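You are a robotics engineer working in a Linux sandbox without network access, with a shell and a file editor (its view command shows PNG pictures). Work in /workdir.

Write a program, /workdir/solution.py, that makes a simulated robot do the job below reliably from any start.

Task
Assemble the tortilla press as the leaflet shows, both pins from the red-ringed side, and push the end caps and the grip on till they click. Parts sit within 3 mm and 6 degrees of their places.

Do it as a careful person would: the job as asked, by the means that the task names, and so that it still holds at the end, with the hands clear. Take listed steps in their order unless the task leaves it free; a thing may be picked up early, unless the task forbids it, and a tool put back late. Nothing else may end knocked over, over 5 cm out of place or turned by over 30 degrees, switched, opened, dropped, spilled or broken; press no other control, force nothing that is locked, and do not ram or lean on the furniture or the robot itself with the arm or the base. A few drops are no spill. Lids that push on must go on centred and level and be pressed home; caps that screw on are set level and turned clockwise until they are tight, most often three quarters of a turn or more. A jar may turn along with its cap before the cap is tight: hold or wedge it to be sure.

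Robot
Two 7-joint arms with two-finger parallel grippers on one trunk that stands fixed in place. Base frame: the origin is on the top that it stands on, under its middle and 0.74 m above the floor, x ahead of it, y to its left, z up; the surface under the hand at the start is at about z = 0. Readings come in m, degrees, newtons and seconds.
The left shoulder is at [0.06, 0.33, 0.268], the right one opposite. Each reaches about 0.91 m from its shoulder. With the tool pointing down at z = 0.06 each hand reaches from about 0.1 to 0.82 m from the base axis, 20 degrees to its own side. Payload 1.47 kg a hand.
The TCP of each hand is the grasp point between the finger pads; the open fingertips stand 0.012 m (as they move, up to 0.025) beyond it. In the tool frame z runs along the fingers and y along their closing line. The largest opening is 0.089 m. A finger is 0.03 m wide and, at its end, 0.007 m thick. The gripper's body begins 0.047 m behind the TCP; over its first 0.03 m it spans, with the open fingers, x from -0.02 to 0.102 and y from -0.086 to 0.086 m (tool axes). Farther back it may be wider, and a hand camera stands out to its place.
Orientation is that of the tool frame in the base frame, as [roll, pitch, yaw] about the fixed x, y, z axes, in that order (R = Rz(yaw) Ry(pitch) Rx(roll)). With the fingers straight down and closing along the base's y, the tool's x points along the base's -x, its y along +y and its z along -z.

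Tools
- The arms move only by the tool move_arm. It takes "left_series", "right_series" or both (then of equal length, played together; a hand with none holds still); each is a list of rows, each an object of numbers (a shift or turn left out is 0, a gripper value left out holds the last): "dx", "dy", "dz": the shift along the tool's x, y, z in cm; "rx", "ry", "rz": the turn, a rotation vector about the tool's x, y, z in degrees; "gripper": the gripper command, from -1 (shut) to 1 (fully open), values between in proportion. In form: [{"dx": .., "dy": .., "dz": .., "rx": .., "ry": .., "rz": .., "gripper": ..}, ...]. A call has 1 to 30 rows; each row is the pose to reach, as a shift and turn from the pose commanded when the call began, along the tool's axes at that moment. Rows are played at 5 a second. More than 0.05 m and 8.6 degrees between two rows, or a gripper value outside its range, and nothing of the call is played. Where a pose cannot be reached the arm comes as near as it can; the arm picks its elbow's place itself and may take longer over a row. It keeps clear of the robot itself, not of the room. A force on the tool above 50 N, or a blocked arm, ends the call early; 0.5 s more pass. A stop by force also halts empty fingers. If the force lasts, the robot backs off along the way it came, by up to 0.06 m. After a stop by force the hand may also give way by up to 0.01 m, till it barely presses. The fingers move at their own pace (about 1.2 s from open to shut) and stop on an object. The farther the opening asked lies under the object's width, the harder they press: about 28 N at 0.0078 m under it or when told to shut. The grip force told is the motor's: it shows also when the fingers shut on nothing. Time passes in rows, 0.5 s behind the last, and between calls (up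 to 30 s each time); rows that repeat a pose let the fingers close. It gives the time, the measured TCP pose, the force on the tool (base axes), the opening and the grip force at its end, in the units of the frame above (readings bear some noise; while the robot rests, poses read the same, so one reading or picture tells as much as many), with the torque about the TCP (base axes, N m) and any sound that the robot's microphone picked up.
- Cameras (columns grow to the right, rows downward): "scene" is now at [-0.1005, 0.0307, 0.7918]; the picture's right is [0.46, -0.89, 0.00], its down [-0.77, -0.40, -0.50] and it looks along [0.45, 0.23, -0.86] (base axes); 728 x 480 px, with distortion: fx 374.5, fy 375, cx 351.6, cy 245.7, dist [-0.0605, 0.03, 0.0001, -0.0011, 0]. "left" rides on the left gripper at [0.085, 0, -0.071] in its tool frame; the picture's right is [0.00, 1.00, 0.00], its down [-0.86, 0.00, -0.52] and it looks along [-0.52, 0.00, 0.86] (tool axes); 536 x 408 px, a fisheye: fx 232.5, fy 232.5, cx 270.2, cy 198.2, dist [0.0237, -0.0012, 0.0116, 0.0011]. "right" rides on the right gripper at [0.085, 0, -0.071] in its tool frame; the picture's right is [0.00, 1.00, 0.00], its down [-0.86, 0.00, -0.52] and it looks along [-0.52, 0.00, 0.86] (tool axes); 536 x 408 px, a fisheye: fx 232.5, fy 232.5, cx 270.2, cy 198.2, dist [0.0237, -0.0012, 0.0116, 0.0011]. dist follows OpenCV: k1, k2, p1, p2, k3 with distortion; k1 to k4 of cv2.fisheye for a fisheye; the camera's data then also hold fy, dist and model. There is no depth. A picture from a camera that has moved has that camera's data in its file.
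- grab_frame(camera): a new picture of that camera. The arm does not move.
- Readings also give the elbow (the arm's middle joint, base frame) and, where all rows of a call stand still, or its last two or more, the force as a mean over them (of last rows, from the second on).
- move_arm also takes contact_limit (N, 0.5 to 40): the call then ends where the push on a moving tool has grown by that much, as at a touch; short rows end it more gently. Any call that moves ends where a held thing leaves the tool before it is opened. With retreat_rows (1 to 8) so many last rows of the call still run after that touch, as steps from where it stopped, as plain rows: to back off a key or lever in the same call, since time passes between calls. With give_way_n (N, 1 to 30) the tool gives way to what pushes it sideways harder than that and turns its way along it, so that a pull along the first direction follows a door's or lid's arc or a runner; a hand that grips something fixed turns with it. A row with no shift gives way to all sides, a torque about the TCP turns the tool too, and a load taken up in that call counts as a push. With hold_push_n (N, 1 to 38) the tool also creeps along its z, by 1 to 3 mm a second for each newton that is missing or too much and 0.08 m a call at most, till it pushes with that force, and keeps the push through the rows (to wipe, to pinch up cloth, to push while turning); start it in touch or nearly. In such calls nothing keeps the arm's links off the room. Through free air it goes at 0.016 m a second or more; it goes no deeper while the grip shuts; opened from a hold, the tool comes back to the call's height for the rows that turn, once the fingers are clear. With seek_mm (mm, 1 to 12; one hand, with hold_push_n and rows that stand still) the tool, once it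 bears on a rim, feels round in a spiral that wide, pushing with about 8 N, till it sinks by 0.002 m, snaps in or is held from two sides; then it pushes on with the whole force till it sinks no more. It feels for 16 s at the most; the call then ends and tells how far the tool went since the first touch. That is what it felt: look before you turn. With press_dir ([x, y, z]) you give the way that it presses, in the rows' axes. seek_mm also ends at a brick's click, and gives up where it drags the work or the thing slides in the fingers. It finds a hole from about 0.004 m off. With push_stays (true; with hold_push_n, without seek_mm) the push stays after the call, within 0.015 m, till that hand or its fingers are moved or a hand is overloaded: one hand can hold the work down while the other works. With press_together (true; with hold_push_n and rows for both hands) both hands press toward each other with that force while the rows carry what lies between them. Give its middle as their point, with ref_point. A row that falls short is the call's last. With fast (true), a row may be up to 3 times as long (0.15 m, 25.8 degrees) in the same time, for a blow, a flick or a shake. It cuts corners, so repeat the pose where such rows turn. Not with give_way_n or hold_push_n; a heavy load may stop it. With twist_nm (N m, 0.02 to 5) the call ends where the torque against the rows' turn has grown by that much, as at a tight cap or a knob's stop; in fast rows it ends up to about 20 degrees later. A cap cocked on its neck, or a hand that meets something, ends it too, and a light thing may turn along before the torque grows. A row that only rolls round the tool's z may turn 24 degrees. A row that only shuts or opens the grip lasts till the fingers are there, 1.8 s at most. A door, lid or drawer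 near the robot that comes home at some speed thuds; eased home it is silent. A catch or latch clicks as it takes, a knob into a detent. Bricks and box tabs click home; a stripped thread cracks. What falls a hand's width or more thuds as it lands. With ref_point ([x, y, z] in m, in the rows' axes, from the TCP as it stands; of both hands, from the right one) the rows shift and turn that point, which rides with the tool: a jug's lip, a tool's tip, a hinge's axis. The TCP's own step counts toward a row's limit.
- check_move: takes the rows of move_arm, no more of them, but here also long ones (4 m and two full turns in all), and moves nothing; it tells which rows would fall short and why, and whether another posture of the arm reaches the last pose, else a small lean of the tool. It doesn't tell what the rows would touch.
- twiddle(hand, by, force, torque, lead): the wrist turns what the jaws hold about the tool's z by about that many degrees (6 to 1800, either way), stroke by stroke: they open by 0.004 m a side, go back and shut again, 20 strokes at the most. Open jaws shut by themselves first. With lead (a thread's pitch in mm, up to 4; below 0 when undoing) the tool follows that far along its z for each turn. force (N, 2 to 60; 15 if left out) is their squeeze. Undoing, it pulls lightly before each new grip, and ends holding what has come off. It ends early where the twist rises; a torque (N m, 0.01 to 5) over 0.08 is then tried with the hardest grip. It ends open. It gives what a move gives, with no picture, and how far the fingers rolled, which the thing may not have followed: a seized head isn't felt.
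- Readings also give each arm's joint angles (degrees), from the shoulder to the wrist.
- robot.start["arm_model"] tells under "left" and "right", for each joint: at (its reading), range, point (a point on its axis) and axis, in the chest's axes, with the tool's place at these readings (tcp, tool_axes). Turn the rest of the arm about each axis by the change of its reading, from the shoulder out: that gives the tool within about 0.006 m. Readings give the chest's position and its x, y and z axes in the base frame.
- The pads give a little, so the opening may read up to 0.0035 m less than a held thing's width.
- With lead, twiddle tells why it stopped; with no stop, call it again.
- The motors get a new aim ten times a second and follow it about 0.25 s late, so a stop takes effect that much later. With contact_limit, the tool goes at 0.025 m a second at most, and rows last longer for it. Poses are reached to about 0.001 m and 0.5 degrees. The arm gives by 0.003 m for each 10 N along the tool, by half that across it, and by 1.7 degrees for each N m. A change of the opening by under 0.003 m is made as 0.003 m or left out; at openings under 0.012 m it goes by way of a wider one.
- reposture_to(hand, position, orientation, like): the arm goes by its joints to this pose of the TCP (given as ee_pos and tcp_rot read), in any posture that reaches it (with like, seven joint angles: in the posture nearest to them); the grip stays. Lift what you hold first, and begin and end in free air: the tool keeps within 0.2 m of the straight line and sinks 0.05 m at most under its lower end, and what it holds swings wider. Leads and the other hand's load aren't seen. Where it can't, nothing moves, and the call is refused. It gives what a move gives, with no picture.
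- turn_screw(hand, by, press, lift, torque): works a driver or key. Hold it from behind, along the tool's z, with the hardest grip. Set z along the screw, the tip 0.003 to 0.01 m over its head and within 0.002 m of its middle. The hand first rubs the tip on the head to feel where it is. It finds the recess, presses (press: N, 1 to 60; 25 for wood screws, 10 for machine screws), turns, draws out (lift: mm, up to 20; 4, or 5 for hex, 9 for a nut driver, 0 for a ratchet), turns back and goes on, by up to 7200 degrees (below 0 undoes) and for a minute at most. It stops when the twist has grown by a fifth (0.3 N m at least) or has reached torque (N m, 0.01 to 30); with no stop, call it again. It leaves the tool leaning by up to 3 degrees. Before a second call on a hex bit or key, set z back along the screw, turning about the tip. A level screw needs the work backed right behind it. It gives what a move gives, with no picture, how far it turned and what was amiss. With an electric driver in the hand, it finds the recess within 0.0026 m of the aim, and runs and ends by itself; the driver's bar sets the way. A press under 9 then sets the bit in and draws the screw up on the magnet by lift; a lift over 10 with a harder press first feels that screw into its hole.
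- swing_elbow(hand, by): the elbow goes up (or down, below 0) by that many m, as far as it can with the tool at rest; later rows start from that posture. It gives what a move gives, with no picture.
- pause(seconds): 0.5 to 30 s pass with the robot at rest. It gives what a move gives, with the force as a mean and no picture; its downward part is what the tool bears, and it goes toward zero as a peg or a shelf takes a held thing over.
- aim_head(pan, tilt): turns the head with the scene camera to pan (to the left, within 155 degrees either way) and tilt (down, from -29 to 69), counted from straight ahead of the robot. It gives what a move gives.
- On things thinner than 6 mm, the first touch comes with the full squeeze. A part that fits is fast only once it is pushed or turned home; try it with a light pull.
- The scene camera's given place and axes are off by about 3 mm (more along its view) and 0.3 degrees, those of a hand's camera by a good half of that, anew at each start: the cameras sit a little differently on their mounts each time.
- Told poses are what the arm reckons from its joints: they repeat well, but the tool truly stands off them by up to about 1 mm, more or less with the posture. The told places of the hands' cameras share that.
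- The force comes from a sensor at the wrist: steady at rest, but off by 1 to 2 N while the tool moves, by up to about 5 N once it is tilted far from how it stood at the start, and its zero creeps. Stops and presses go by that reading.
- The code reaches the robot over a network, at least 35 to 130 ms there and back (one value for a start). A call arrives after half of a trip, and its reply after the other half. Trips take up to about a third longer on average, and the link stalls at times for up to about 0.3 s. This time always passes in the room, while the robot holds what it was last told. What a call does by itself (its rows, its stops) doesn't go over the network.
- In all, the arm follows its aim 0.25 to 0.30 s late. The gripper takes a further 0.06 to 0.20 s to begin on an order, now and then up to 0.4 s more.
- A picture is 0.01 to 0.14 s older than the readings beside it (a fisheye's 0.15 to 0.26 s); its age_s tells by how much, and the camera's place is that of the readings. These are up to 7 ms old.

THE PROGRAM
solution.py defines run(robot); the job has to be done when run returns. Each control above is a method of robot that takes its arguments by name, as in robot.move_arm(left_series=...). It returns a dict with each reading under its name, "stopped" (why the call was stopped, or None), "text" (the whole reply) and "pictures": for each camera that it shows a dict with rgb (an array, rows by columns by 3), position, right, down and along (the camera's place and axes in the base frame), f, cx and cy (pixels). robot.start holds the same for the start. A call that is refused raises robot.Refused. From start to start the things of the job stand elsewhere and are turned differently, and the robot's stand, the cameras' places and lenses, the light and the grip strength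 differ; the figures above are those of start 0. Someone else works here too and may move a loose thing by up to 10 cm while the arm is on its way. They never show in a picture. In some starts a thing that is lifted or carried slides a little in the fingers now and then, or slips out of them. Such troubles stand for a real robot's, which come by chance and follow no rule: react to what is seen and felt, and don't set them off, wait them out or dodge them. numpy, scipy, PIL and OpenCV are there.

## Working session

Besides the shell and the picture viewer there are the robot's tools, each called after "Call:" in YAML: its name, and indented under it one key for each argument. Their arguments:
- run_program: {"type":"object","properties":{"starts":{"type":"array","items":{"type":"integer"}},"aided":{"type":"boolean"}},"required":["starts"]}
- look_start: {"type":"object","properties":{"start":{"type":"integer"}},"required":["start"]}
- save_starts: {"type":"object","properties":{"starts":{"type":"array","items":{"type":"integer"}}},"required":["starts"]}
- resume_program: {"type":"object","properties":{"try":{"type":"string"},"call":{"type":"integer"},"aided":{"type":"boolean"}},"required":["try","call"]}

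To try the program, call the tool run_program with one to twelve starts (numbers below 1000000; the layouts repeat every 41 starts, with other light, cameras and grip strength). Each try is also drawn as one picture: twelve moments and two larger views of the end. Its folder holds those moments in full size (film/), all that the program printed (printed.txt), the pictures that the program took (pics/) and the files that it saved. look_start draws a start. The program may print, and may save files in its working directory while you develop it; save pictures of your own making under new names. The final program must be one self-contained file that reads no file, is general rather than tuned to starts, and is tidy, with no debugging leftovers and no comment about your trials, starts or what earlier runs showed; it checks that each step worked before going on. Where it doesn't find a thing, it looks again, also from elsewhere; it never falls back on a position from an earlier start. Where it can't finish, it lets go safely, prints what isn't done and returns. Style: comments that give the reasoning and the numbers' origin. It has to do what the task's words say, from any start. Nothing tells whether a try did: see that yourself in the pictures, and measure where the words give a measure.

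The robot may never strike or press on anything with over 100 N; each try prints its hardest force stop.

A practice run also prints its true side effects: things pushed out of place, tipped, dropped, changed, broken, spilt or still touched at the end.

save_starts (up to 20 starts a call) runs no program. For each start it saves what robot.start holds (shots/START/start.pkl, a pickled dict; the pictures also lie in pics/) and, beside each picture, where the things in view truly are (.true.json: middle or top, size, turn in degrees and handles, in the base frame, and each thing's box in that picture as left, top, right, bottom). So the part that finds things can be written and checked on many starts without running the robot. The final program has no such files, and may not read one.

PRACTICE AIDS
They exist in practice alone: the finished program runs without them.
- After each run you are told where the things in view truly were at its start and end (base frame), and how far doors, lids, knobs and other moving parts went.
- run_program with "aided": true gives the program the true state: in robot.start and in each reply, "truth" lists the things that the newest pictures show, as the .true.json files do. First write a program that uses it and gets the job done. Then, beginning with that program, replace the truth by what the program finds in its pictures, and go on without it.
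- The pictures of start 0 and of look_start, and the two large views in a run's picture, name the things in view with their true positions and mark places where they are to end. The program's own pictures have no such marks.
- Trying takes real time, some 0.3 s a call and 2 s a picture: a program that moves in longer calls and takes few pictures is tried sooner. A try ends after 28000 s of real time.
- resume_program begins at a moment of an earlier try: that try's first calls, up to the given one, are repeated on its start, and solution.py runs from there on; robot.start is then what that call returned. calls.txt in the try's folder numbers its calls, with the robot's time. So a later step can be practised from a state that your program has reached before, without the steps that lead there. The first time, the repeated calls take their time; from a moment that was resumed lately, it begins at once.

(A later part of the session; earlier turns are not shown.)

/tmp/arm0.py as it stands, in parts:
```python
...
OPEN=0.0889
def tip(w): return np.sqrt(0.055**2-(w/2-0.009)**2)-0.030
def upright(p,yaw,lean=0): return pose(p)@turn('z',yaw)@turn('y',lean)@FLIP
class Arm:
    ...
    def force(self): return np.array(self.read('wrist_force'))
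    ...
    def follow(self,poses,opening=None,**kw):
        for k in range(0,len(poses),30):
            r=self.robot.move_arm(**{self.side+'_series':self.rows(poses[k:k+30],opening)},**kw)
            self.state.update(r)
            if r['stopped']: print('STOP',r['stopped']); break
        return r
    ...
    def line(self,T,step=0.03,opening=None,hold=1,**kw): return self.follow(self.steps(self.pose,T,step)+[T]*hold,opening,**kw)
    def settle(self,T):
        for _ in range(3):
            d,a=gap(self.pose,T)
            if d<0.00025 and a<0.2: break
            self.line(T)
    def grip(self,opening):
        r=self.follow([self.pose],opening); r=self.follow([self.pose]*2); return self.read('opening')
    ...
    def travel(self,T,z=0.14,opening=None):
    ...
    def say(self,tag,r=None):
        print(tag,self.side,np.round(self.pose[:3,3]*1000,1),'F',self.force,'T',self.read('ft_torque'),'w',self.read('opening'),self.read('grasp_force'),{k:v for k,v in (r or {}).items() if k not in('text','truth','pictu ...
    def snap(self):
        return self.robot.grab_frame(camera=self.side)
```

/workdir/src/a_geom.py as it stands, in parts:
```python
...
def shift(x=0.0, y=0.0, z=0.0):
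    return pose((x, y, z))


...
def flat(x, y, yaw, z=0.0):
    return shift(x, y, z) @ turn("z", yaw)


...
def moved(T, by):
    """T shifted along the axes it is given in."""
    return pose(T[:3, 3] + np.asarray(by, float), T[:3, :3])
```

```bash
cd /workdir && cat exp/arm0.py exp/e3.py tools/recorder.py; cat tools/dev.py tools/meas.py
```

```text
FLIP = turn("x", 180)
ARM_FOOT = {"left": np.array([0.06, 0.33]), "right": np.array([0.06, -0.33])}
OPEN=0.0889
def tip(w): return np.sqrt(0.055**2-(w/2-0.009)**2)-0.030
def upright(p,yaw,lean=0): return pose(p)@turn('z',yaw)@turn('y',lean)@FLIP
class Arm:
    def __init__(self,robot,side,state):
        self.robot,self.side,self.state=robot,side,state
    def read(self,name): return self.state[self.side+'_'+name]
    @property
    def pose(self): return pose(self.read('ee_pos'),Rotation.from_euler('xyz',self.read('tcp_rot'),degrees=True).as_matrix())
    @property
    def force(self): return np.array(self.read('wrist_force'))
    def rows(self,poses,opening=None):
        here=inv(self.pose); rows=[]
        for T in poses:
            D=here@T
            row=dict(zip(('dx','dy','dz','rx','ry','rz'),map(float,(*(100*D[:3,3]),*np.degrees(rotvec(D))))))
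            if opening is not None: row['gripper']=float(np.clip(2*opening/OPEN-1,-1,1))
            rows.append(row)
        return rows
    def follow(self,poses,opening=None,**kw):
        for k in range(0,len(poses),30):
            r=self.robot.move_arm(**{self.side+'_series':self.rows(poses[k:k+30],opening)},**kw)
            self.state.update(r)
            if r['stopped']: print('STOP',r['stopped']); break
        return r
    def steps(self,A,B,step=0.035,angle=7):
        d,a=gap(A,B); n=int(max(1,np.ceil(d/step),np.ceil(a/angle)))
        return [blend(A,B,i/n) for i in range(1,n+1)]
    def line(self,T,step=0.03,opening=None,hold=1,**kw): return self.follow(self.steps(self.pose,T,step)+[T]*hold,opening,**kw)
    def settle(self,T):
        for _ in range(3):
            d,a=gap(self.pose,T)
            if d<0.00025 and a<0.2: break
            self.line(T)
    def grip(self,opening):
        r=self.follow([self.pose],opening); r=self.follow([self.pose]*2); return self.read('opening')
    def polar(self,T):
        z=-T[:3,2]; ax=np.cross([0,0,1],z); lean=unit(ax)*np.arccos(np.clip(z[2],-1,1))
        v=T[:2,3]-ARM_FOOT[self.side]; a=heading(v)
        return np.array([np.linalg.norm(v),a,T[2,3],wrap(yaw_of(from_rotvec(-lean)@T[:3,:3])-a),lean[0],lean[1]])
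    def unpolar(self,q):
        a=np.radians(q[1]); p=(*(ARM_FOOT[self.side]+q[0]*np.array([np.cos(a),np.sin(a)])),q[2])
        return pose(p,from_rotvec([q[4],q[5],0]))@turn('z',q[1]+q[3])@FLIP
    def travel(self,T,z=0.14,opening=None):
        a,b=self.polar(self.pose),self.polar(T)
        j7=self.read('joint angles')[6]*(-1 if self.side=='right' else 1); a[3]+=360*round((j7-a[3])/360)
        a2,b2=a.copy(),b.copy(); a2[2]=max(a[2],z); b2[2]=max(b[2],z); P=[self.pose]
        for u,v in((a,a2),(a2,b2),(b2,b)):
            if np.allclose(u,v): continue
            n=int(max(1,abs(v[3]+v[1]-u[3]-u[1])/7,np.hypot(v[0]-u[0],np.radians(v[1]-u[1])*max(u[0],v[0]))/0.035)+1)
            for i in range(1,n+1): P+=self.steps(P[-1],self.unpolar(u+(v-u)*i/n))
        r=self.follow(P[1:]+[T],opening); self.settle(T)
        d,a=gap(self.pose,T)
        if d>0.001 or a>1: print('off',self.side,d,a,self.read('joint angles'))
        return r
    def say(self,tag,r=None):
        print(tag,self.side,np.round(self.pose[:3,3]*1000,1),'F',self.force,'T',self.read('ft_torque'),'w',self.read('opening'),self.read('grasp_force'),{k:v for k,v in (r or {}).items() if k not in('text','truth','pictures','time_s','chest position','chest axes','head pan, tilt') and not k.startswith(('left','right')) and v})
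    def snap(self):
        return self.robot.grab_frame(camera=self.side)

def run(robot):
    S=dict(robot.start); L,R=Arm(robot,'left',S),Arm(robot,'right',S)
    B=flat(.4402,-.1614,-89.6)
    # liner
    T=flat(.4430,-.3634,-177.0); G=upright((.102,0,.005+tip(.026)),0)
    G=G@turn('z',180)
    R.travel(moved(T@G,(0,0,.05)),opening=0.045); R.line(T@G); R.settle(T@G); R.say('at liner'); R.grip(0); R.say('gripped')
    R.line(moved(T@G,(0,0,.06))); R.say('lifted',robot.pause(seconds=0.5)); R.snap()
    P=B@shift(0,0,.022)@G
    R.travel(moved(P,(0,0,.015)),z=0.11); R.snap()
    r=R.line(moved(P,(0,0,-.003)),step=0.002,contact_limit=3); R.say('down',r); print(P[:3,3])
    R.grip(0.045); R.line(moved(P,(0,0,.1))); R.snap()
    R.travel(upright((.35,-.5,.2),-90))
    # plate
    T=flat(.45125,.0473,-98.6); G=upright((0,-.008,.007+tip(.014)),90)
    L.travel(moved(T@G,(0,0,.05)),opening=0.04); L.line(T@G); L.settle(T@G); L.say('at plate'); L.grip(0); L.say('gripped')
    L.line(moved(T@G,(0,0,.06))); S.update(robot.pause(seconds=0.5)); L.say('lifted'); L.snap()
    P=B@shift(0,0,.0255)@G
    L.travel(moved(P,(0,0,.03)),z=0.12); L.snap()
    r=L.line(moved(P,(0,0,-.003)),step=0.002,contact_limit=4); L.say('down',r); print(P[:3,3])
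    L.grip(0.04); L.line(moved(P,(0,0,.1))); L.snap()
    L.travel(upright((.35,.3,.2),90))
    # pin
    T=flat(.4159,-.5610,-68.0,.0195); G=upright((.0175,0,-.010+tip(.02)),0)
    R.travel(moved(T@G,(0,0,.05)),opening=0.035); R.line(T@G); R.settle(T@G); R.say('at pin'); R.grip(0); R.say('gripped')
    R.line(moved(T@G,(0,0,.06))); R.snap()
    H=lambda x:B@shift(x,-.115,.038)@G
    R.travel(H(.0227+.060+.008)); R.snap()
    for x in np.arange(.085,.019,-.005):
        r=R.line(H(x),step=0.002,contact_limit=8); R.say(f'pin {x:.3f}',r)
        if r['stopped']: break
    R.snap()
    print(r['text'])


class _Recorder:
    def __init__(self, robot):
        self._robot, self.start, self.Refused = robot, robot.start, robot.Refused
        self._log = [("start", {}, robot.start)]

    def __getattr__(self, name):
        def call(**kw):
            try:
                reply = getattr(self._robot, name)(**kw)
            except self.Refused as e:
                self._log.append((name, kw, {"refused": str(e)}))
                raise
            self._log.append((name, kw, reply))
            return reply
        return call


_run = run


def run(robot):
    import pickle
    np.set_printoptions(precision=4, suppress=True, linewidth=200)
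    rec = _Recorder(robot)
    try:
        _run(rec)
    finally:
        with open("log.pkl", "wb") as f:
            pickle.dump(rec._log, f)
import sys,glob,pickle,json
import os
def loadsrc(names=None):
    ns={'__name__':'sol'}
    for f in sorted(glob.glob('/workdir/src/*.py')):
        if names is None or os.path.basename(f)[0] in names:
            exec(compile(open(f).read(),f,'exec'),ns)
    return ns
def loadpic(png):
    import cv2
    c=json.load(open(png[:-4]+'.json')); c['rgb']=cv2.imread(png)[:,:,::-1].copy(); return c
def overlay(ns,pic,items,size=480,pad=12,gamma=0.8,box=None):
    import numpy as np,cv2
    E=[ns['Edges'](pic,s,T,3) for s,T in items]
    allp=np.vstack([e.pixels for e in E])
    if box is None:
        if len(allp)==0: return cv2.resize(pic.rgb,(size,size))
        lo,hi=allp.min(0)-pad,allp.max(0)+pad
    else: lo,hi=np.array(box[:2],float),np.array(box[2:],float)
    c=(lo+hi)/2; h=(hi-lo).max()/2; s=size/(2*h)
    M=np.array([[s,0,size/2-s*c[0]],[0,s,size/2-s*c[1]]])
    im=cv2.warpAffine(pic.rgb,M,(size,size),flags=cv2.INTER_CUBIC)
    im=(255*(im/255.)**gamma).astype(np.uint8)
    for e,(sh,T) in zip(E,items):
        if not len(e.pixels): continue
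        m=e.pull(T,0.9)[2]
        for p,k in zip(e.pixels,m):
            q=(p*s+M[:,2])
            cv2.circle(im,(int(q[0]*16),int(q[1]*16)),14,(0,255,0) if k>0.4 else (255,0,255),-1,cv2.LINE_AA,4)
    return im
def grid(ims,out,cols=4):
    import numpy as np,cv2
    ims=list(ims)
    while len(ims)%cols: ims.append(np.zeros_like(ims[0]))
    cv2.imwrite(out,np.vstack([np.hstack(ims[i:i+cols]) for i in range(0,len(ims),cols)])[:,:,::-1])
def fitdims(ns,build,d,obs,sig=1.0,iters=3,blur=0.8,verbose=True):
    """obs: list of (picture, pose). Optimise dims d (mm) with poses fixed."""
    import numpy as np
    d=np.array(d,float); d0=d.copy(); sig=np.ones(len(d))*sig
    for it in range(iters):
        S=build(d); SS=[]
        for i in range(len(d)):
            for e in (1e-3,-1e-3):
                dd=d.copy(); dd[i]+=e; s=build(dd)
                if len(s.points)==len(S.points): break
            SS.append((s,e))
        H=np.diag(1/sig**2); g=-(d-d0)/sig**2
        for pic,T in obs:
            E=ns["Edges"](pic,S,T,int(max(3,2.2*blur)))
            if not len(E.index): continue
            away,w,_=E.pull(T,blur); m0=E.miss(T); J=[]
            for s,e in SS:
                if len(s.points)!=len(S.points): J.append(m0*0); continue
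                E.points=s.points[E.index]; J.append((E.miss(T)-m0)/e)
            J=np.array(J).T; H+=(J.T*w)@J; g+=(J.T*w)@away
        d=d+np.linalg.solve(H,g)
    return d,np.sqrt(np.diag(np.linalg.inv(H)))
import sys,time; sys.path.insert(0,'/workdir/tools')
from dev import *
ns=loadsrc('abd'); globals().update({k:v for k,v in ns.items() if k!='__name__'})
np.set_printoptions(precision=2,suppress=True,linewidth=200)
CAM=pose((0.085,0,-0.0703),Rotation.from_matrix(np.array([[0,1,0],[-0.8557,0,-0.5175],[-0.5175,0,0.8557]]).T).as_matrix())
C=np.array([85,0,-70.3])
def target(d):
    m=[];N=(1,0,-1)
    for s in(1,-1):
        for seg in ([(-15,s*d[0],-20),(-15,s*d[1],9)],[(-12,s*d[2],11.5),(11,s*d[3],11.5)],[(15,s*47,d[4]),(15,s*50.2,d[4])],
                    [(15,s*d[5],3),(15,s*d[6],10)],[(15,s*d[7],-19),(15,s*d[8],-3)]):
            m+=mark(np.array(seg)-C,N)
    return Shape([],m,spacing=1.0)
T0=shift(*C*MM)
FD=[44.75,44.8,44.7,44.7,11.23,52.2,52.2,53.3,52.6]
def runpics(run):
    f=[x for x in sorted(glob.glob(f'/workdir/runs/{run}/pics/*.png')) if '/000_' not in x]
    D={x.split('/')[-1][:3]:(x[-9:-4].strip('_'),loadpic(x)) for x in f}
    out={}
    for h in('left','right'):
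        P=[Picture(d,CAM) for hh,d in D.values() if hh==h][:8]
        if not P: continue
        F=Fit(target(FD),T0,P,[2,2,2,.05,.05,.05],16)
        corr=inv(CAM)@inv(F.pose@inv(T0))@CAM
        print(h,F.pose[:3,3]*1000-C,F.score)
        for k,(hh,d) in D.items():
            if hh==h:
                p=Picture(d); p.frame=p.frame@corr; p.hand=h
                p.blind[225:,90:200]=p.blind[225:,340:450]=p.blind[320:]=True
                yy,xx=np.mgrid[:408,:536]; p.blind|=np.hypot(xx-270,yy-198)>262; out[int(k)]=p
    return out

def solve(build,d,T,pics,spread,names,sig=2.0):
    d=np.array(d,float)
    T=Fit(build(d),T,pics,spread,10).pose; obs=[(p,T) for p in pics]
    for blur in (3,2,2,1.4,1.4,1,1,0.8,0.8):
        d,e=fitdims(ns,build,d,obs,sig=sig,iters=2,blur=blur)
        S=build(d); F=Fit(S,T,pics,spread,4); T=F.pose
        if blur<2: obs=[(p,Fit(S,T,[p],[.15,.15,.15,.03,.03,.03],4).pose) for p in pics]
        else: obs=[(p,T) for p in pics]
    print(T[:3,3]*1000,yaw_of(T),F.score); print(' '.join(f'{n}={v:.1f}' for n,v in zip(names.split(','),d)))
    print(np.array([(o[1][:3,3]-T[:3,3])*1000 for o in obs]).T)
    return S,obs
```

View /workdir/start0/pics/000_scene.png

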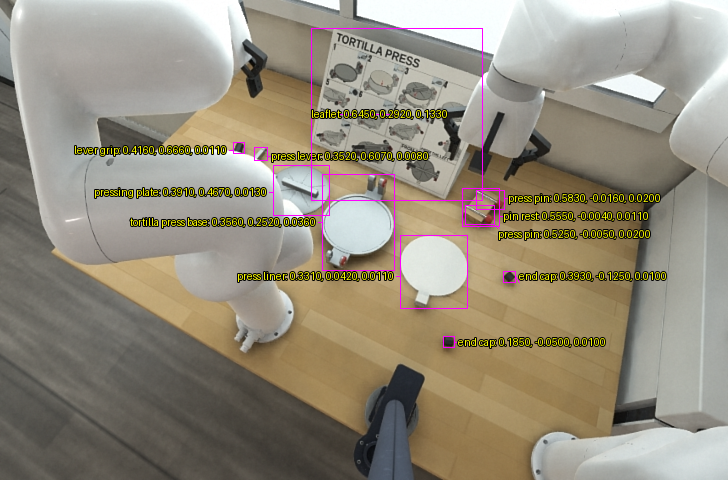

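```bash
cd /workdir && ls runs/007_start22 runs/007_start22/* && cat runs/007_start22/printed.txt | tail -50; head -30 layouts.txt; cat tools/plotlay.py
```

```text
runs/007_start22/calls.txt
runs/007_start22/film.png
runs/007_start22/log.pkl
runs/007_start22/printed.txt
runs/007_start22/solution.py

runs/007_start22:
calls.txt
film
film.png
log.pkl
pics
printed.txt
solution.py

runs/007_start22/film:
00_0s.png
01_12s.png
02_18s.png
03_30s.png
04_49s.png
05_62s.png
06_69s.png
07_83s.png
08_94s.png
09_107s.png
10_113s.png
11_124s.png

runs/007_start22/pics:
000_left.json
000_left.png
000_right.json
000_right.png
000_scene.json
000_scene.png
016_right.json
016_right.png
022_right.json
022_right.png
028_right.json
028_right.png
045_left.json
045_left.png
051_left.json
051_left.png
057_left.json
057_left.png
077_right.json
077_right.png
083_right.json
083_right.png
101_right.json
101_right.png
lifted right [ 340.3 -368.9   89.5] F [ 0.2  0.2 -0.8] T [-0.03, 0.1, 0.0] w 0.0261 27.5 {}
STOP stopped in row 9 (right hand): the force on the tool changed by as much as was asked; the commanded pose now lies on the row's line, as far along as the tool got
down right [ 441.6 -263.6   54.1] F [-0.1 -0.2  0.9] T [0.06, -0.03, 0.01] w 0.0261 27.9 {'stopped': "stopped in row 9 (right hand): the force on the tool changed by as much as was asked; the commanded pose now lies on the row's line, as far along as the tool got", 'stopped in row 9 (right hand)': "the force on the tool changed by as much as was asked; the commanded pose now lies on the row's line, as far along as the tool got"}
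[ 0.4409 -0.2634  0.0519]
at plate left [443.4  48.8  32.2] F [-0.1  0.1  0. ] T [0.02, 0.0, -0.01] w 0.0396 0.1 {}
gripped left [443.3  48.3  32.9] F [-0.1 -0.6  2.3] T [-0.01, 0.01, 0.02] w 0.0159 27.7 {}
lifted left [443.2  48.7  90.8] F [-0.1  0.  -5.1] T [0.0, -0.02, 0.0] w 0.0159 28.1 {}
STOP stopped in row 17 (left hand): the force on the tool changed by as much as was asked; the commanded pose now lies on the row's line, as far along as the tool got
down left [ 432.1 -161.1   60.9] F [ 0.  -0.1 -2.8] T [0.0, -0.01, 0.02] w 0.0159 28.2 {'stopped': "stopped in row 17 (left hand): the force on the tool changed by as much as was asked; the commanded pose now lies on the row's line, as far along as the tool got", 'stopped in row 17 (left hand)': "the force on the tool changed by as much as was asked; the commanded pose now lies on the row's line, as far along as the tool got"}
[ 0.4322 -0.1615  0.0575]
off right 0.0010808902822047543 0.41231051330760254 [-31.4, 7.3, -2.8, 134.3, 0.6, 38.2, 33.0]
at pin right [ 422.6 -576.9   34.8] F [0.2 0.1 0.2] T [-0.01, 0.02, 0.01] w 0.0351 0.1 {}
gripped right [ 422.5 -576.9   34.7] F [0.1 0.2 0.1] T [-0.03, 0.0, 0.0] w 0.0195 27.9 {}
pin 0.085 right [ 325.5 -264.6   53.7] F [-0.1  0.3 -0.1] T [-0.05, -0.04, 0.0] w 0.0192 27.8 {}
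pin 0.080 right [ 326.2 -259.9   52.8] F [ 0.3  0.4 -0.3] T [-0.07, 0.02, 0.01] w 0.0192 28.0 {}
pin 0.075 right [ 325.7 -253.8   53.2] F [1.  0.3 0.7] T [0.04, 0.0, -0.05] w 0.0192 27.8 {}
pin 0.070 right [ 326.  -250.7   53.3] F [-0.5 -0.2  1.3] T [0.03, 0.02, 0.04] w 0.0192 27.5 {}
pin 0.065 right [ 325.8 -244.5   52.5] F [-0.5 -0.3  0.2] T [-0.02, 0.05, 0.07] w 0.0192 27.9 {}
pin 0.060 right [ 325.7 -240.1   52.7] F [-0.5  0.3 -0.2] T [-0.01, -0.04, 0.03] w 0.0192 28.0 {}
pin 0.055 right [ 325.5 -234.8   52.8] F [-0.5 -0.2 -0.6] T [-0.07, 0.0, 0.06] w 0.0192 27.3 {}
pin 0.050 right [ 325.9 -229.    52.8] F [-0.8 -0.1 -0.2] T [-0.05, 0.04, 0.08] w 0.0192 27.4 {}
pin 0.045 right [ 325.5 -225.4   53.5] F [-0.4  0.3 -0.5] T [-0.05, -0.04, 0.03] w 0.0192 27.5 {}
pin 0.040 right [ 325.3 -219.3   53.8] F [ 1.2 -0.1  0.4] T [0.0, -0.01, -0.02] w 0.0192 27.5 {}
pin 0.035 right [ 325.9 -214.5   53.3] F [-1.  -0.8  3.5] T [0.06, 0.03, 0.04] w 0.0192 27.8 {}
pin 0.030 right [ 325.7 -209.3   53.3] F [ 0.7 -0.9  2.7] T [0.05, -0.02, -0.01] w 0.0192 28.7 {}
pin 0.025 right [ 325.4 -205.5   52.8] F [-0.3 -1.8  5.6] T [0.11, 0.04, 0.02] w 0.0192 27.8 {}
STOP stopped in row 4 (right hand): the force on the tool changed by as much as was asked; the commanded pose now lies on the row's line, as far along as the tool got
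pin 0.020 right [ 325.2 -202.2   53.4] F [0.2 0.4 0.8] T [0.01, 0.0, 0.01] w 0.0192 27.3 {'stopped': "stopped in row 4 (right hand): the force on the tool changed by as much as was asked; the commanded pose now lies on the row's line, as far along as the tool got", 'stopped in row 4 (right hand)': "the force on the tool changed by as much as was asked; the commanded pose now lies on the row's line, as far along as the tool got"}
time_s: 123.3
left_ee_pos: [0.3498, 0.2997, 0.2]
left_tcp_rot: [-179.9, 0.2, 90.0]
left_wrist_force: [0.6, 0.1, -0.3]
left_ft_torque: [-0.02, 0.08, 0.0]
left_opening: 0.0396
left_grasp_force: 0.1
left_joint angles: [17.9, -35.2, -11.0, 152.4, -6.9, 62.5, 102.1]
left_elbow: [-0.0581, 0.3788, 0.5371]
right_ee_pos: [0.3252, -0.2022, 0.0534]
right_tcp_rot: [180.0, 0.0, -89.8]
right_wrist_force: [0.2, 0.4, 0.8]
right_ft_torque: [0.01, 0.0, 0.01]
right_opening: 0.0192
right_grasp_force: 27.3
right_joint angles: [-7.1, -14.9, 36.9, 163.7, 18.2, 29.5, 102.7]
right_elbow: [0.03, -0.294, 0.5618]
right joints allow a turn about the tool's z of: [100.0, -300.0]
chest position: [0.0001, 0.0003, 0.268]
chest axes: [[1.0, 0.0, 0.0], [0.0, 1.0, 0.0], [0.0, 0.0, 1.0]]
head pan, tilt: [-10.7, 58.6]
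stopped in row 4 (right hand): the force on the tool changed by as much as was asked; the commanded pose now lies on the row's line, as far along as the tool got
== 0 [0.3312, 0.4973, 0.3604] [0.3899, 0.0366, 0.3205] [27.3, 59.7] [0.0002, 0.0001, 0.268] [-0.1005  0.0307  0.7918] [0.06, 0.33, 0.0]
    end cap [0.185, -0.05, 0.01] [0.021, 0.021, 0.018] -69.0 87
    end cap [0.393, -0.125, 0.01] [0.021, 0.021, 0.018] -118.0 87
    leaflet [0.645, 0.292, 0.133] [0.42, 0.193, 0.265] -92.0 0
    lever grip [0.416, 0.666, 0.011] [0.023, 0.023, 0.075] -70.0 89
    pin rest [0.555, -0.004, 0.011] [0.05, 0.1, 0.022] -101.0 0
    press lever [0.352, 0.607, 0.008] [0.012, 0.016, 0.242] -90.0 90
    press liner [0.331, 0.042, 0.011] [0.192, 0.159, 0.022] -176.0 0
    press pin [0.525, -0.005, 0.02] [0.02, 0.02, 0.077] -11.0 90
    press pin [0.583, -0.016, 0.02] [0.02, 0.02, 0.077] 169.0 90
    pressing plate [0.391, 0.467, 0.013] [0.168, 0.208, 0.026] -179.0 0
    tortilla press base [0.356, 0.252, 0.036] [0.176, 0.251, 0.072] -88.0 0
== 1 [0.4611, 0.0431, 0.2577] [0.4702, -0.4664, 0.2872] [-3.2, 62.8] [-0.0001, -0.0, 0.268] [-0.0967 -0.0034  0.7884] [0.06, 0.33, 0.0]
    end cap [0.414, -0.424, 0.01] [0.021, 0.021, 0.018] -79.0 87
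    end cap [0.614, -0.477, 0.01] [0.021, 0.021, 0.018] -32.0 87
    leaflet [0.573, 0.087, 0.133] [0.42, 0.193, 0.265] -42.0 0
    lever grip [0.053, 0.19, 0.011] [0.023, 0.023, 0.075] -27.0 89
    pin rest [0.654, -0.332, 0.011] [0.05, 0.1, 0.022] -60.0 0
    press lever [0.146, 0.127, 0.008] [0.012, 0.016, 0.242] -50.0 90
    press liner [0.529, -0.263, 0.011] [0.192, 0.159, 0.022] -135.0 0
    press pin [0.631, -0.353, 0.02] [0.02, 0.02, 0.077] 30.0 90
    press pin [0.683, -0.323, 0.02] [0.02, 0.02, 0.077] -150.0 90
    pressing plate [0.168, -0.044, 0.013] [0.168, 0.208, 0.026] -42.0 0
    tortilla press base [0.396, -0.132, 0.036] [0.176, 0.251, 0.072] -43.0 0
== 2 [0.4621, -0.0271, 0.3385] [0.4702, -0.4568, 0.3154] [-9.3, 58.7] [-0.0001, 0.0001, 0.268] [-0.0927 -0.011   0.7932] [0.06, 0.33, 0.0]
    end cap [0.205, -0.358, 0.01] [0.021, 0.021, 0.018] -59.0 87
    end cap [0.221, -0.502, 0.01] [0.021, 0.021, 0.018] -80.0 87
    leaflet [0.664, -0.151, 0.133] [0.42, 0.193, 0.265] -91.0 0
    lever grip [0.322, 0.216, 0.011] [0.023, 0.023, 0.075] -75.0 89
    pin rest [0.453, -0.516, 0.011] [0.05, 0.1, 0.022] -124.0 0
import json,pickle,glob,numpy as np,cv2
def things(s):
    T={}
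    for c in ['scene','left','right']:
        for t in json.load(open(f'shots/{s}/pics/000_{c}.true.json'))['things']:
            T[(t['name'],tuple(t.get('centre',[])))]=t
    return list(T.values())
if __name__=='__main__':
  tiles=[]
  for s in range(42):
    im=np.full((300,480,3),255,np.uint8)
    P=lambda p:(int(240-p[1]*300),int(270-p[0]*300))
    for y in (0.33,-0.33): cv2.circle(im,P((0.06,y)),19,(120,120,120),-1)
    cv2.circle(im,P((0,0)),15,(0,0,0),-1)
    for t in things(s):
        if 'size' not in t: continue
        c=np.array(t['centre'][:2]);a=np.radians(t['yaw']);x=np.array([np.cos(a),np.sin(a)]);y=np.array([-x[1],x[0]])
        sx,sy,sz=t['size']
        if t['tilt']>45: sy=sz
        col={'tortilla press base':(0,0,0),'press liner':(0,180,180),'pressing plate':(255,0,0),'press lever':(0,150,0),'press pin':(0,0,255),'lever grip':(150,0,150),'end cap':(0,100,255)}.get(t['name'],(170,170,170))
        pts=np.array([P(c+x*sx/2*i+y*sy/2*j) for i,j in((1,1),(1,-1),(-1,-1),(-1,1))])
        cv2.polylines(im,[pts],True,col,1,cv2.LINE_AA)
        if t['name'] in('tortilla press base','pressing plate'): cv2.line(im,P(c),P(c+y*sy/2),col,1,cv2.LINE_AA)
        if t['name'] in('press liner',): cv2.line(im,P(c),P(c+x*sx/2),col,1,cv2.LINE_AA)
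    cv2.putText(im,str(s),(5,20),0,0.7,(0,0,0),2);cv2.rectangle(im,(0,0),(479,299),(0,0,0))
    tiles.append(im)
  for k in range(3):
    tt=tiles[k*16:(k+1)*16]
    while len(tt)<16: tt.append(np.zeros_like(tiles[0]))
    cv2.imwrite(f'/tmp/l{k}.png',np.vstack([np.hstack(tt[i*4:i*4+4]) for i in range(4)]))
```

```bash
cd /workdir && python3 tools/plotlay.py && ls /tmp/l*.png; cat runs/007_start22/calls.txt | tail -8
```

```text
/tmp/l0.png
/tmp/l1.png
/tmp/l2.png
76 114.4 s move_arm
77 115.9 s move_arm
78 117.3 s move_arm
79 118.8 s move_arm
80 120.3 s move_arm
81 121.8 s move_arm
82 123.3 s move_arm
83 123.5 s grab_frame
```

View /tmp/l0.png

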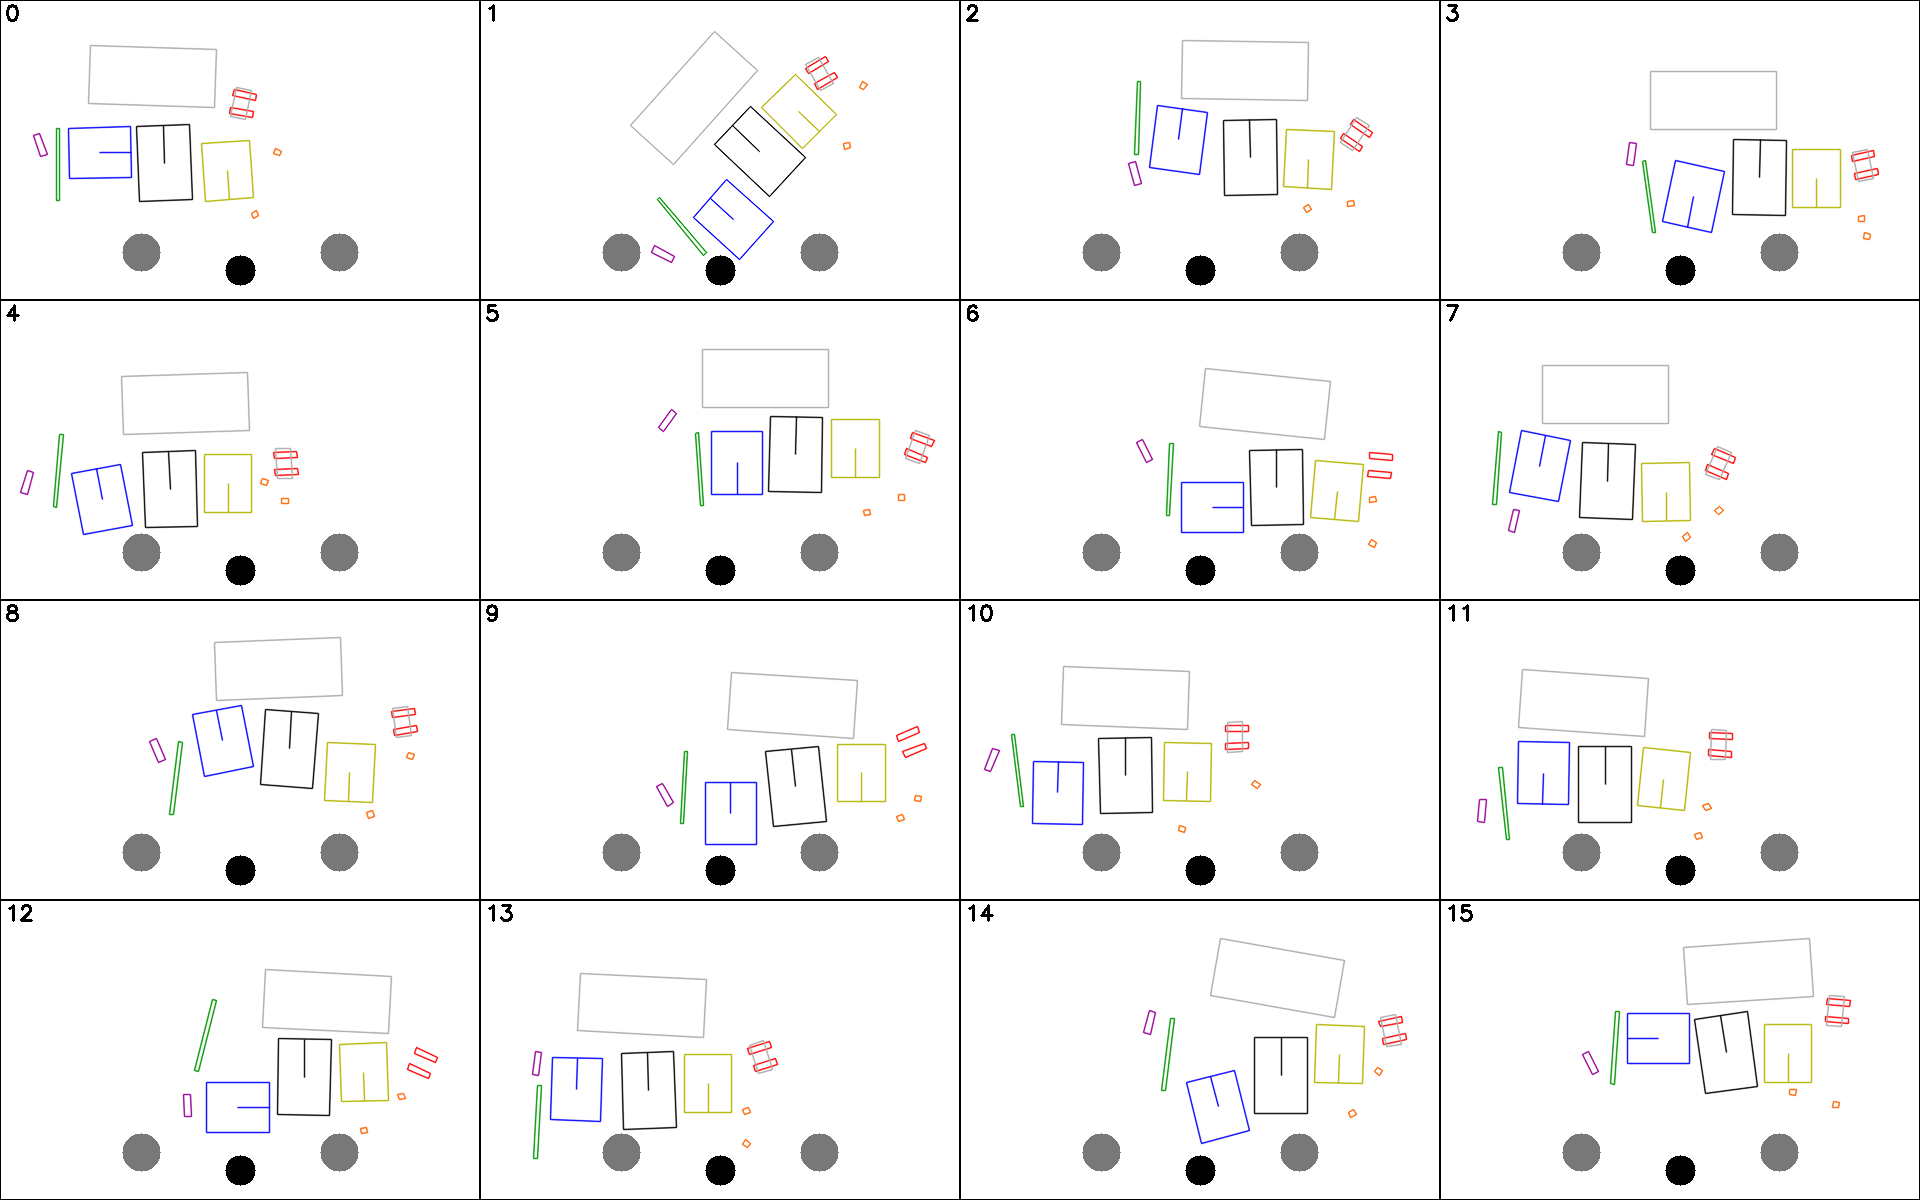

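View /workdir/runs/007_start22/film.png

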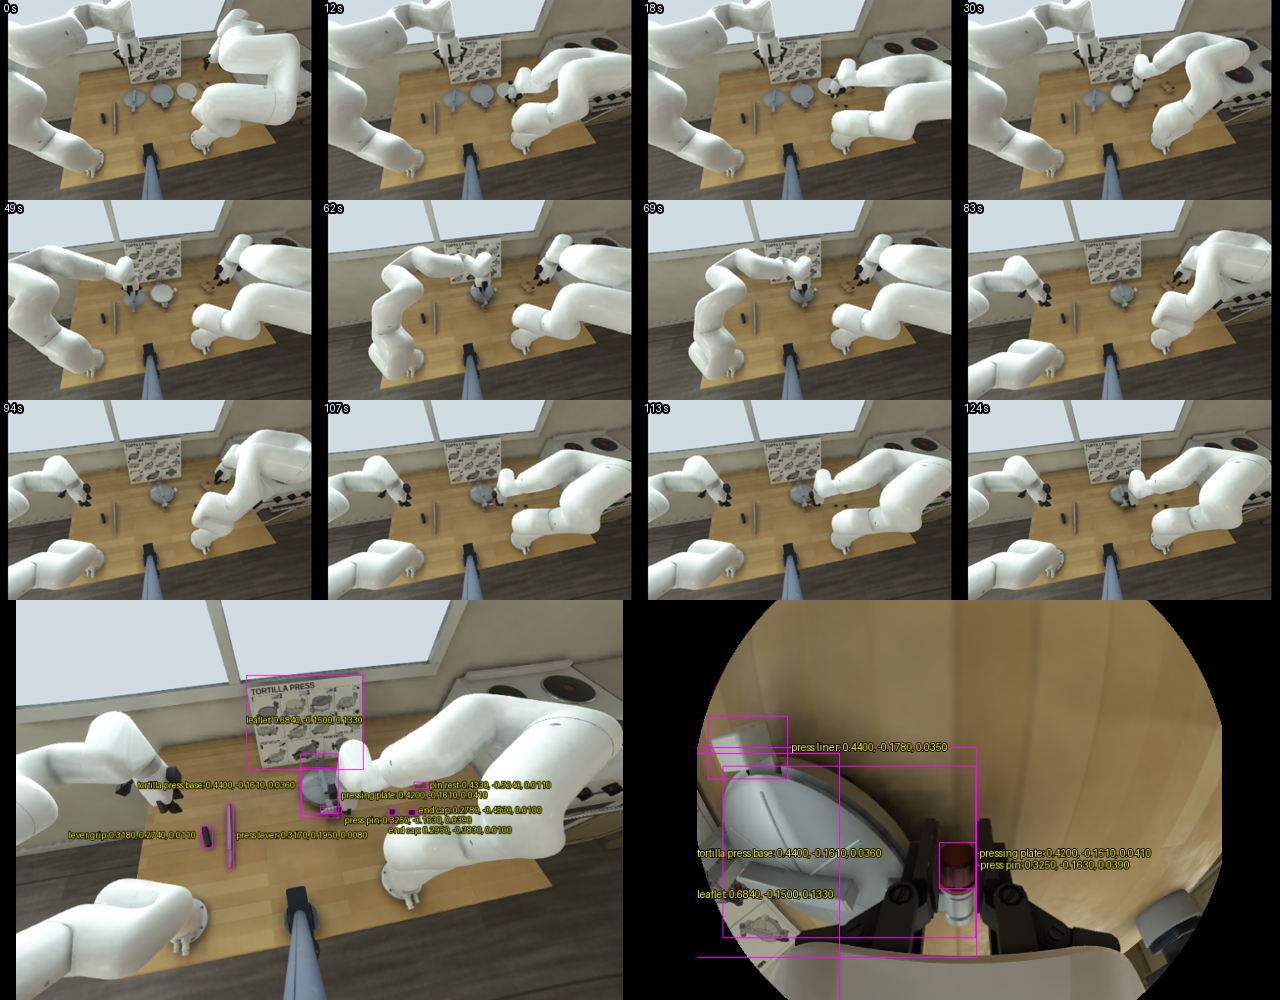

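```bash
cd /workdir && cat > exp/e4.py <<'EOF'

def run(robot):
    S=dict(robot.start); S.update(robot.pause(seconds=0.5)); L,R=Arm(robot,'left',S),Arm(robot,'right',S)
    B=flat(.4402,-.1614,-89.6)
    R.grip(0.035); R.line(moved(R.pose,(0,0,.07)))
    # cap, no backing
    T=flat(.2924,-.3911,-113.5,.010); G=upright((-.017,0,-.007+tip(.02)),180)
    R.travel(moved(T@G,(0,0,.05)),opening=0.035); R.snap(); R.line(T@G); R.settle(T@G); R.say('at cap'); R.grip(0); R.say('gripped')
    R.line(moved(T@G,(0,0,.06))); R.snap()
    H=lambda x:B@shift(x,-.115,.0385)@G
    R.travel(H(-.045)); R.snap()
    for x in np.arange(-.040,-.0195,.0015):
        r=R.line(H(x),step=0.001,hold=2); R.say(f'cap {x:.4f}',r)
        if r['stopped']: break
    R.snap()
    print(r['text'])
    R.grip(0.035); R.line(moved(R.pose,(0,0,.05))); r=R.snap()
    for t in r['truth']: print(t)
EOF
cat src/a_geom.py exp/arm0.py exp/e4.py tools/recorder.py > solution.py
```

```text
(no output)
```

Call:
resume_program:
  try: "007_start22"
  call: 83
  aided: true

```text
start 22: the program ran to its end; ended at 180 s after 41 calls; force stops 0; side effects: none; picture: runs/008_start22/film.png
truly, at the start (base frame, m): tortilla press base middle [0.44, -0.161, 0.036], turned -90.0 degrees; press liner middle [0.426, -0.364, 0.011], turned -177.0 degrees; pressing plate middle [0.431, 0.05, 0.013], turned -99.0 degrees; press lever middle [0.317, 0.195, 0.008], turned -90.0 degrees; press pin middle [0.408, -0.541, 0.02], turned 22.0 degrees; press pin middle [0.463, -0.519, 0.02], turned -158.0 degrees; lever grip middle [0.318, 0.274, 0.011], turned -77.0 degrees; end cap middle [0.295, -0.383, 0.01], turned -113.0 degrees; end cap middle [0.278, -0.453, 0.01], turned -114.0 degrees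; pin rest middle [0.433, -0.524, 0.011], turned -68.0 degrees; leaflet middle [0.684, -0.15, 0.133], turned -90.0 degrees
truly, at the end (base frame, m): tortilla press base middle [0.44, -0.163, 0.036], turned -89.0 degrees; press liner middle [0.44, -0.179, 0.035], turned -89.0 degrees; pressing plate middle [0.42, -0.163, 0.041], turned -89.0 degrees; press lever middle [0.317, 0.195, 0.008], turned -90.0 degrees; press pin middle [0.325, -0.168, 0.038], turned 1.0 degrees; press pin middle [0.463, -0.519, 0.02], turned -158.0 degrees; lever grip middle [0.318, 0.274, 0.011], turned -77.0 degrees; end cap middle [0.325, -0.133, 0.038], turned -179.0 degrees; end cap middle [0.278, -0.453, 0.01], turned -114.0 degrees; leaflet middle [0.684, -0.15, 0.133], turned -90.0 degrees; pin rest middle [0.433, -0.524, 0.011], turned -68.0 degrees
  -124.4   57.3] F [-0.9  6.7  1.7] T [0.01, 0.01, 0.04] w 0.0207 27.5 {}
time_s: 175.7
left_ee_pos: [0.3497, 0.2996, 0.2]
left_tcp_rot: [-179.9, 0.2, 90.0]
left_wrist_force: [0.6, -0.1, -0.3]
left_mean force: [0.62, -0.1, -0.26]
left_ft_torque: [0.02, 0.08, 0.0]
left_opening: 0.0396
left_grasp_force: 0.1
left_joint angles: [17.9, -35.2, -11.0, 152.4, -6.9, 62.5, 102.1]
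left_elbow: [-0.0579, 0.3779, 0.5371]
right_ee_pos: [0.325, -0.1244, 0.0573]
right_tcp_rot: [180.0, 0.0, 90.6]
right_wrist_force: [-0.9, 6.7, 1.7]
right_mean force: [-0.79, 6.82, 1.35]
right_ft_torque: [0.01, 0.01, 0.04]
right_opening: 0.0207
right_grasp_force: 27.5
right_joint angles: [38.8, -5.5, -1.0, 156.1, -0.2, 29.4, -52.6]
right_elbow: [0.079, -0.316, 0.5651]
right joints allow a turn about the tool's z of: [230.0, -120.0]
chest position: [0.0001, 0.0003, 0.268]
chest axes: [[1.0, 0.0, 0.0], [0.0, 1.0, 0.0], [0.0, 0.0, 1.0]]
head pan, tilt: [-10.7, 58.6]
{'name': 'tortilla press base', 'centre': [0.44, -0.163, 0.036], 'size': [0.176, 0.251, 0.072], 'yaw': -89.0, 'tilt': 0, 'foot_top_z': [0.0, 0.072]}
{'name': 'press liner', 'centre': [0.44, -0.179, 0.035], 'size': [0.192, 0.159, 0.022], 'yaw': -89.0, 'tilt': 0, 'foot_top_z': [0.024, 0.046]}
{'name': 'pressing plate', 'centre': [0.42, -0.163, 0.041], 'size': [0.168, 0.208, 0.026], 'yaw': -89.0, 'tilt': 0, 'foot_top_z': [0.028, 0.054]}
{'name': 'press lever', 'centre': [0.317, 0.195, 0.008], 'size': [0.012, 0.016, 0.242], 'yaw': -90.0, 'tilt': 90, 'foot_top_z': [0.0, 0.016]}
{'name': 'press pin', 'centre': [0.325, -0.168, 0.038], 'size': [0.02, 0.02, 0.077], 'yaw': 1.0, 'tilt': 90, 'foot_top_z': [0.026, 0.051]}
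{'name': 'press pin', 'centre': [0.463, -0.519, 0.02], 'size': [0.02, 0.02, 0.077], 'yaw': -158.0, 'tilt': 90, 'foot_top_z': [0.008, 0.032]}
{'name': 'lever grip', 'centre': [0.318, 0.274, 0.011], 'size': [0.023, 0.023, 0.075], 'yaw': -77.0, 'tilt': 89, 'foot_top_z': [-0.001, 0.023]}
{'name': 'end cap', 'centre': [0.325, -0.133, 0.038], 'size': [0.021, 0.021, 0.018], 'yaw': -179.0, 'tilt': 90, 'foot_top_z': [0.026, 0.05]}
{'name': 'end cap', 'centre': [0.278, -0.453, 0.01], 'size': [0.021, 0.021, 0.018], 'yaw': -114.0, 'tilt': 87, 'foot_top_z': [-0.001, 0.021]}
{'name': 'leaflet', 'centre': [0.684, -0.15, 0.133], 'size': [0.42, 0.193, 0.265], 'yaw': -90.0, 'tilt': 0, 'foot_top_z': [0.0, 0.265]}
{'name': 'pin rest', 'centre': [0.433, -0.524, 0.011], 'size': [0.05, 0.1, 0.022], 'yaw': -68.0, 'tilt': 0, 'foot_top_z': [0.0, 0.022]}
```

```bash
cd /workdir && cut -c1-200 runs/008_start22/printed.txt | head -24; ls runs/008_start22/pics; cat tools/mont.py
```

```text
at cap right [ 299.5 -375.7   28. ] F [ 0.3  0.3 -0.1] T [-0.05, 0.02, 0.01] w 0.0351 0.1 {}
gripped right [ 299.8 -375.3   28. ] F [0.4 0.5 0.1] T [-0.09, 0.03, 0.01] w 0.0207 27.8 {}
cap -0.0400 right [ 324.7 -105.9   57.2] F [ 0.   0.2 -0.2] T [-0.04, -0.02, 0.02] w 0.0207 27.9 {}
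cap -0.0385 right [ 324.6 -106.9   56. ] F [0.1 0.3 0. ] T [-0.06, 0.0, 0.01] w 0.0207 28.7 {}
cap -0.0370 right [ 325.3 -108.1   56.8] F [0.1 0.5 0. ] T [-0.1, 0.0, 0.02] w 0.0207 27.8 {}
cap -0.0355 right [ 325.  -109.3   57. ] F [ 0.1  0.5 -0.1] T [-0.08, 0.0, 0.02] w 0.0207 28.5 {}
cap -0.0340 right [ 324.5 -111.4   55.8] F [0.2 0.4 0.2] T [-0.07, 0.0, 0.01] w 0.0207 28.0 {}
cap -0.0325 right [ 324.3 -112.2   56.8] F [0.3 0.2 0.1] T [-0.04, 0.0, 0.01] w 0.0207 27.4 {}
cap -0.0310 right [ 325.3 -114.4   56.7] F [ 0.2  0.  -0.1] T [-0.01, 0.01, 0.0] w 0.0207 27.4 {}
cap -0.0295 right [ 325.  -115.2   56.4] F [0.2 0.2 0. ] T [-0.04, -0.01, 0.01] w 0.0207 28.3 {}
cap -0.0280 right [ 325.7 -117.6   56.2] F [ 0.3  0.3 -0.1] T [-0.06, 0.02, 0.01] w 0.0207 28.2 {}
cap -0.0265 right [ 324.1 -118.2   56.6] F [1.4 0.6 0.4] T [-0.04, -0.05, 0.03] w 0.0207 28.6 {}
cap -0.0250 right [ 324.9 -120.8   56.4] F [ 0.   0.4 -0.4] T [-0.02, -0.01, 0.0] w 0.0207 28.5 {}
cap -0.0235 right [ 325.  -120.9   56.6] F [ 0.1  2.8 -0.6] T [0.0, -0.04, 0.02] w 0.0207 27.8 {}
cap -0.0220 right [ 324.9 -121.9   57.1] F [ 0.9  5.5 -0.7] T [0.02, 0.01, 0.04] w 0.0207 28.6 {}
cap -0.0205 right [ 325.  -124.4   57.3] F [-0.9  6.7  1.7] T [0.01, 0.01, 0.04] w 0.0207 27.5 {}
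time_s: 175.7
left_ee_pos: [0.3497, 0.2996, 0.2]
left_tcp_rot: [-179.9, 0.2, 90.0]
left_wrist_force: [0.6, -0.1, -0.3]
left_mean force: [0.62, -0.1, -0.26]
left_ft_torque: [0.02, 0.08, 0.0]
left_opening: 0.0396
left_grasp_force: 0.1
102_right.json
102_right.png
113_right.json
113_right.png
122_right.json
122_right.png
128_right.json
128_right.png
145_right.json
145_right.png
150_right.json
150_right.png
import sys,glob
from PIL import Image,ImageDraw
def mont(files,out,cols=3,crop=(118,20,418,260),s=2.2,rot=True):
    w,h=int((crop[2]-crop[0])*s),int((crop[3]-crop[1])*s)
    W=Image.new('RGB',(w*cols,h*((len(files)+cols-1)//cols)))
    for i,f in enumerate(files):
        im=Image.open(f).convert('RGB').crop(crop).resize((w,h),Image.LANCZOS)
        if rot: im=im.rotate(180)
        ImageDraw.Draw(im).text((4,4),f.split('/')[-1],fill=(255,255,0))
        W.paste(im,((i%cols)*w,(i//cols)*h))
    W.save(out)
```

```bash
cd /workdir && tail -2 runs/008_start22/calls.txt; cat > exp/e5.py <<'EOF'

def run(robot):
    S=dict(robot.start); S.update(robot.pause(seconds=0.5)); L,R=Arm(robot,'left',S),Arm(robot,'right',S)
    B=flat(.4402,-.1632,-89.2)
    G=B@upright((.0025,-.115,.038-.008+tip(.083)),90)
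    R.travel(moved(G,(0,0,.04)),opening=OPEN,z=0.1); R.snap(); r=R.line(G,step=0.005,contact_limit=4); R.say('at',r); R.snap()
    r=R.follow([R.pose],0); R.say('sq',r); print(r['text'])
    r=R.follow([R.pose]*3,0); R.say('sq',r); R.snap()
    R.grip(OPEN); R.line(moved(R.pose,(0,0,.05))); r=R.snap()
    for t in r['truth']: print(t)
    # lever
    T=flat(.4305,.1954,-90,.008); G=upright((0,-.075,-.005+tip(.012)),90)
    R.travel(upright((.35,-.5,.2),-90))
    L.travel(moved(T@G,(0,0,.05)),opening=0.035); L.snap(); L.line(T@G); L.settle(T@G); L.say('at lever'); L.grip(0); L.say('gripped')
    L.line(moved(T@G,(0,0,.09))); S.update(robot.pause(seconds=0.5)); L.say('lifted'); L.snap()
    P=B@shift(0,.115,.061)@G
    L.travel(moved(P,(0,0,.03)),z=0.12); L.snap()
    for z in np.arange(.006,-.002,-.001):
        r=L.line(moved(P,(0,0,z)),step=0.003,hold=2); L.say(f'lever {z:.4f}',r)
        if L.force[2]>4: break
    L.snap(); L.grip(0.035); L.line(moved(P,(0,0,.05))); r=L.snap()
    for t in r['truth']: print(t)
EOF
cat src/a_geom.py exp/arm0.py exp/e5.py tools/recorder.py > solution.py
```

```text
123 179.8 s move_arm
124 179.9 s grab_frame
```

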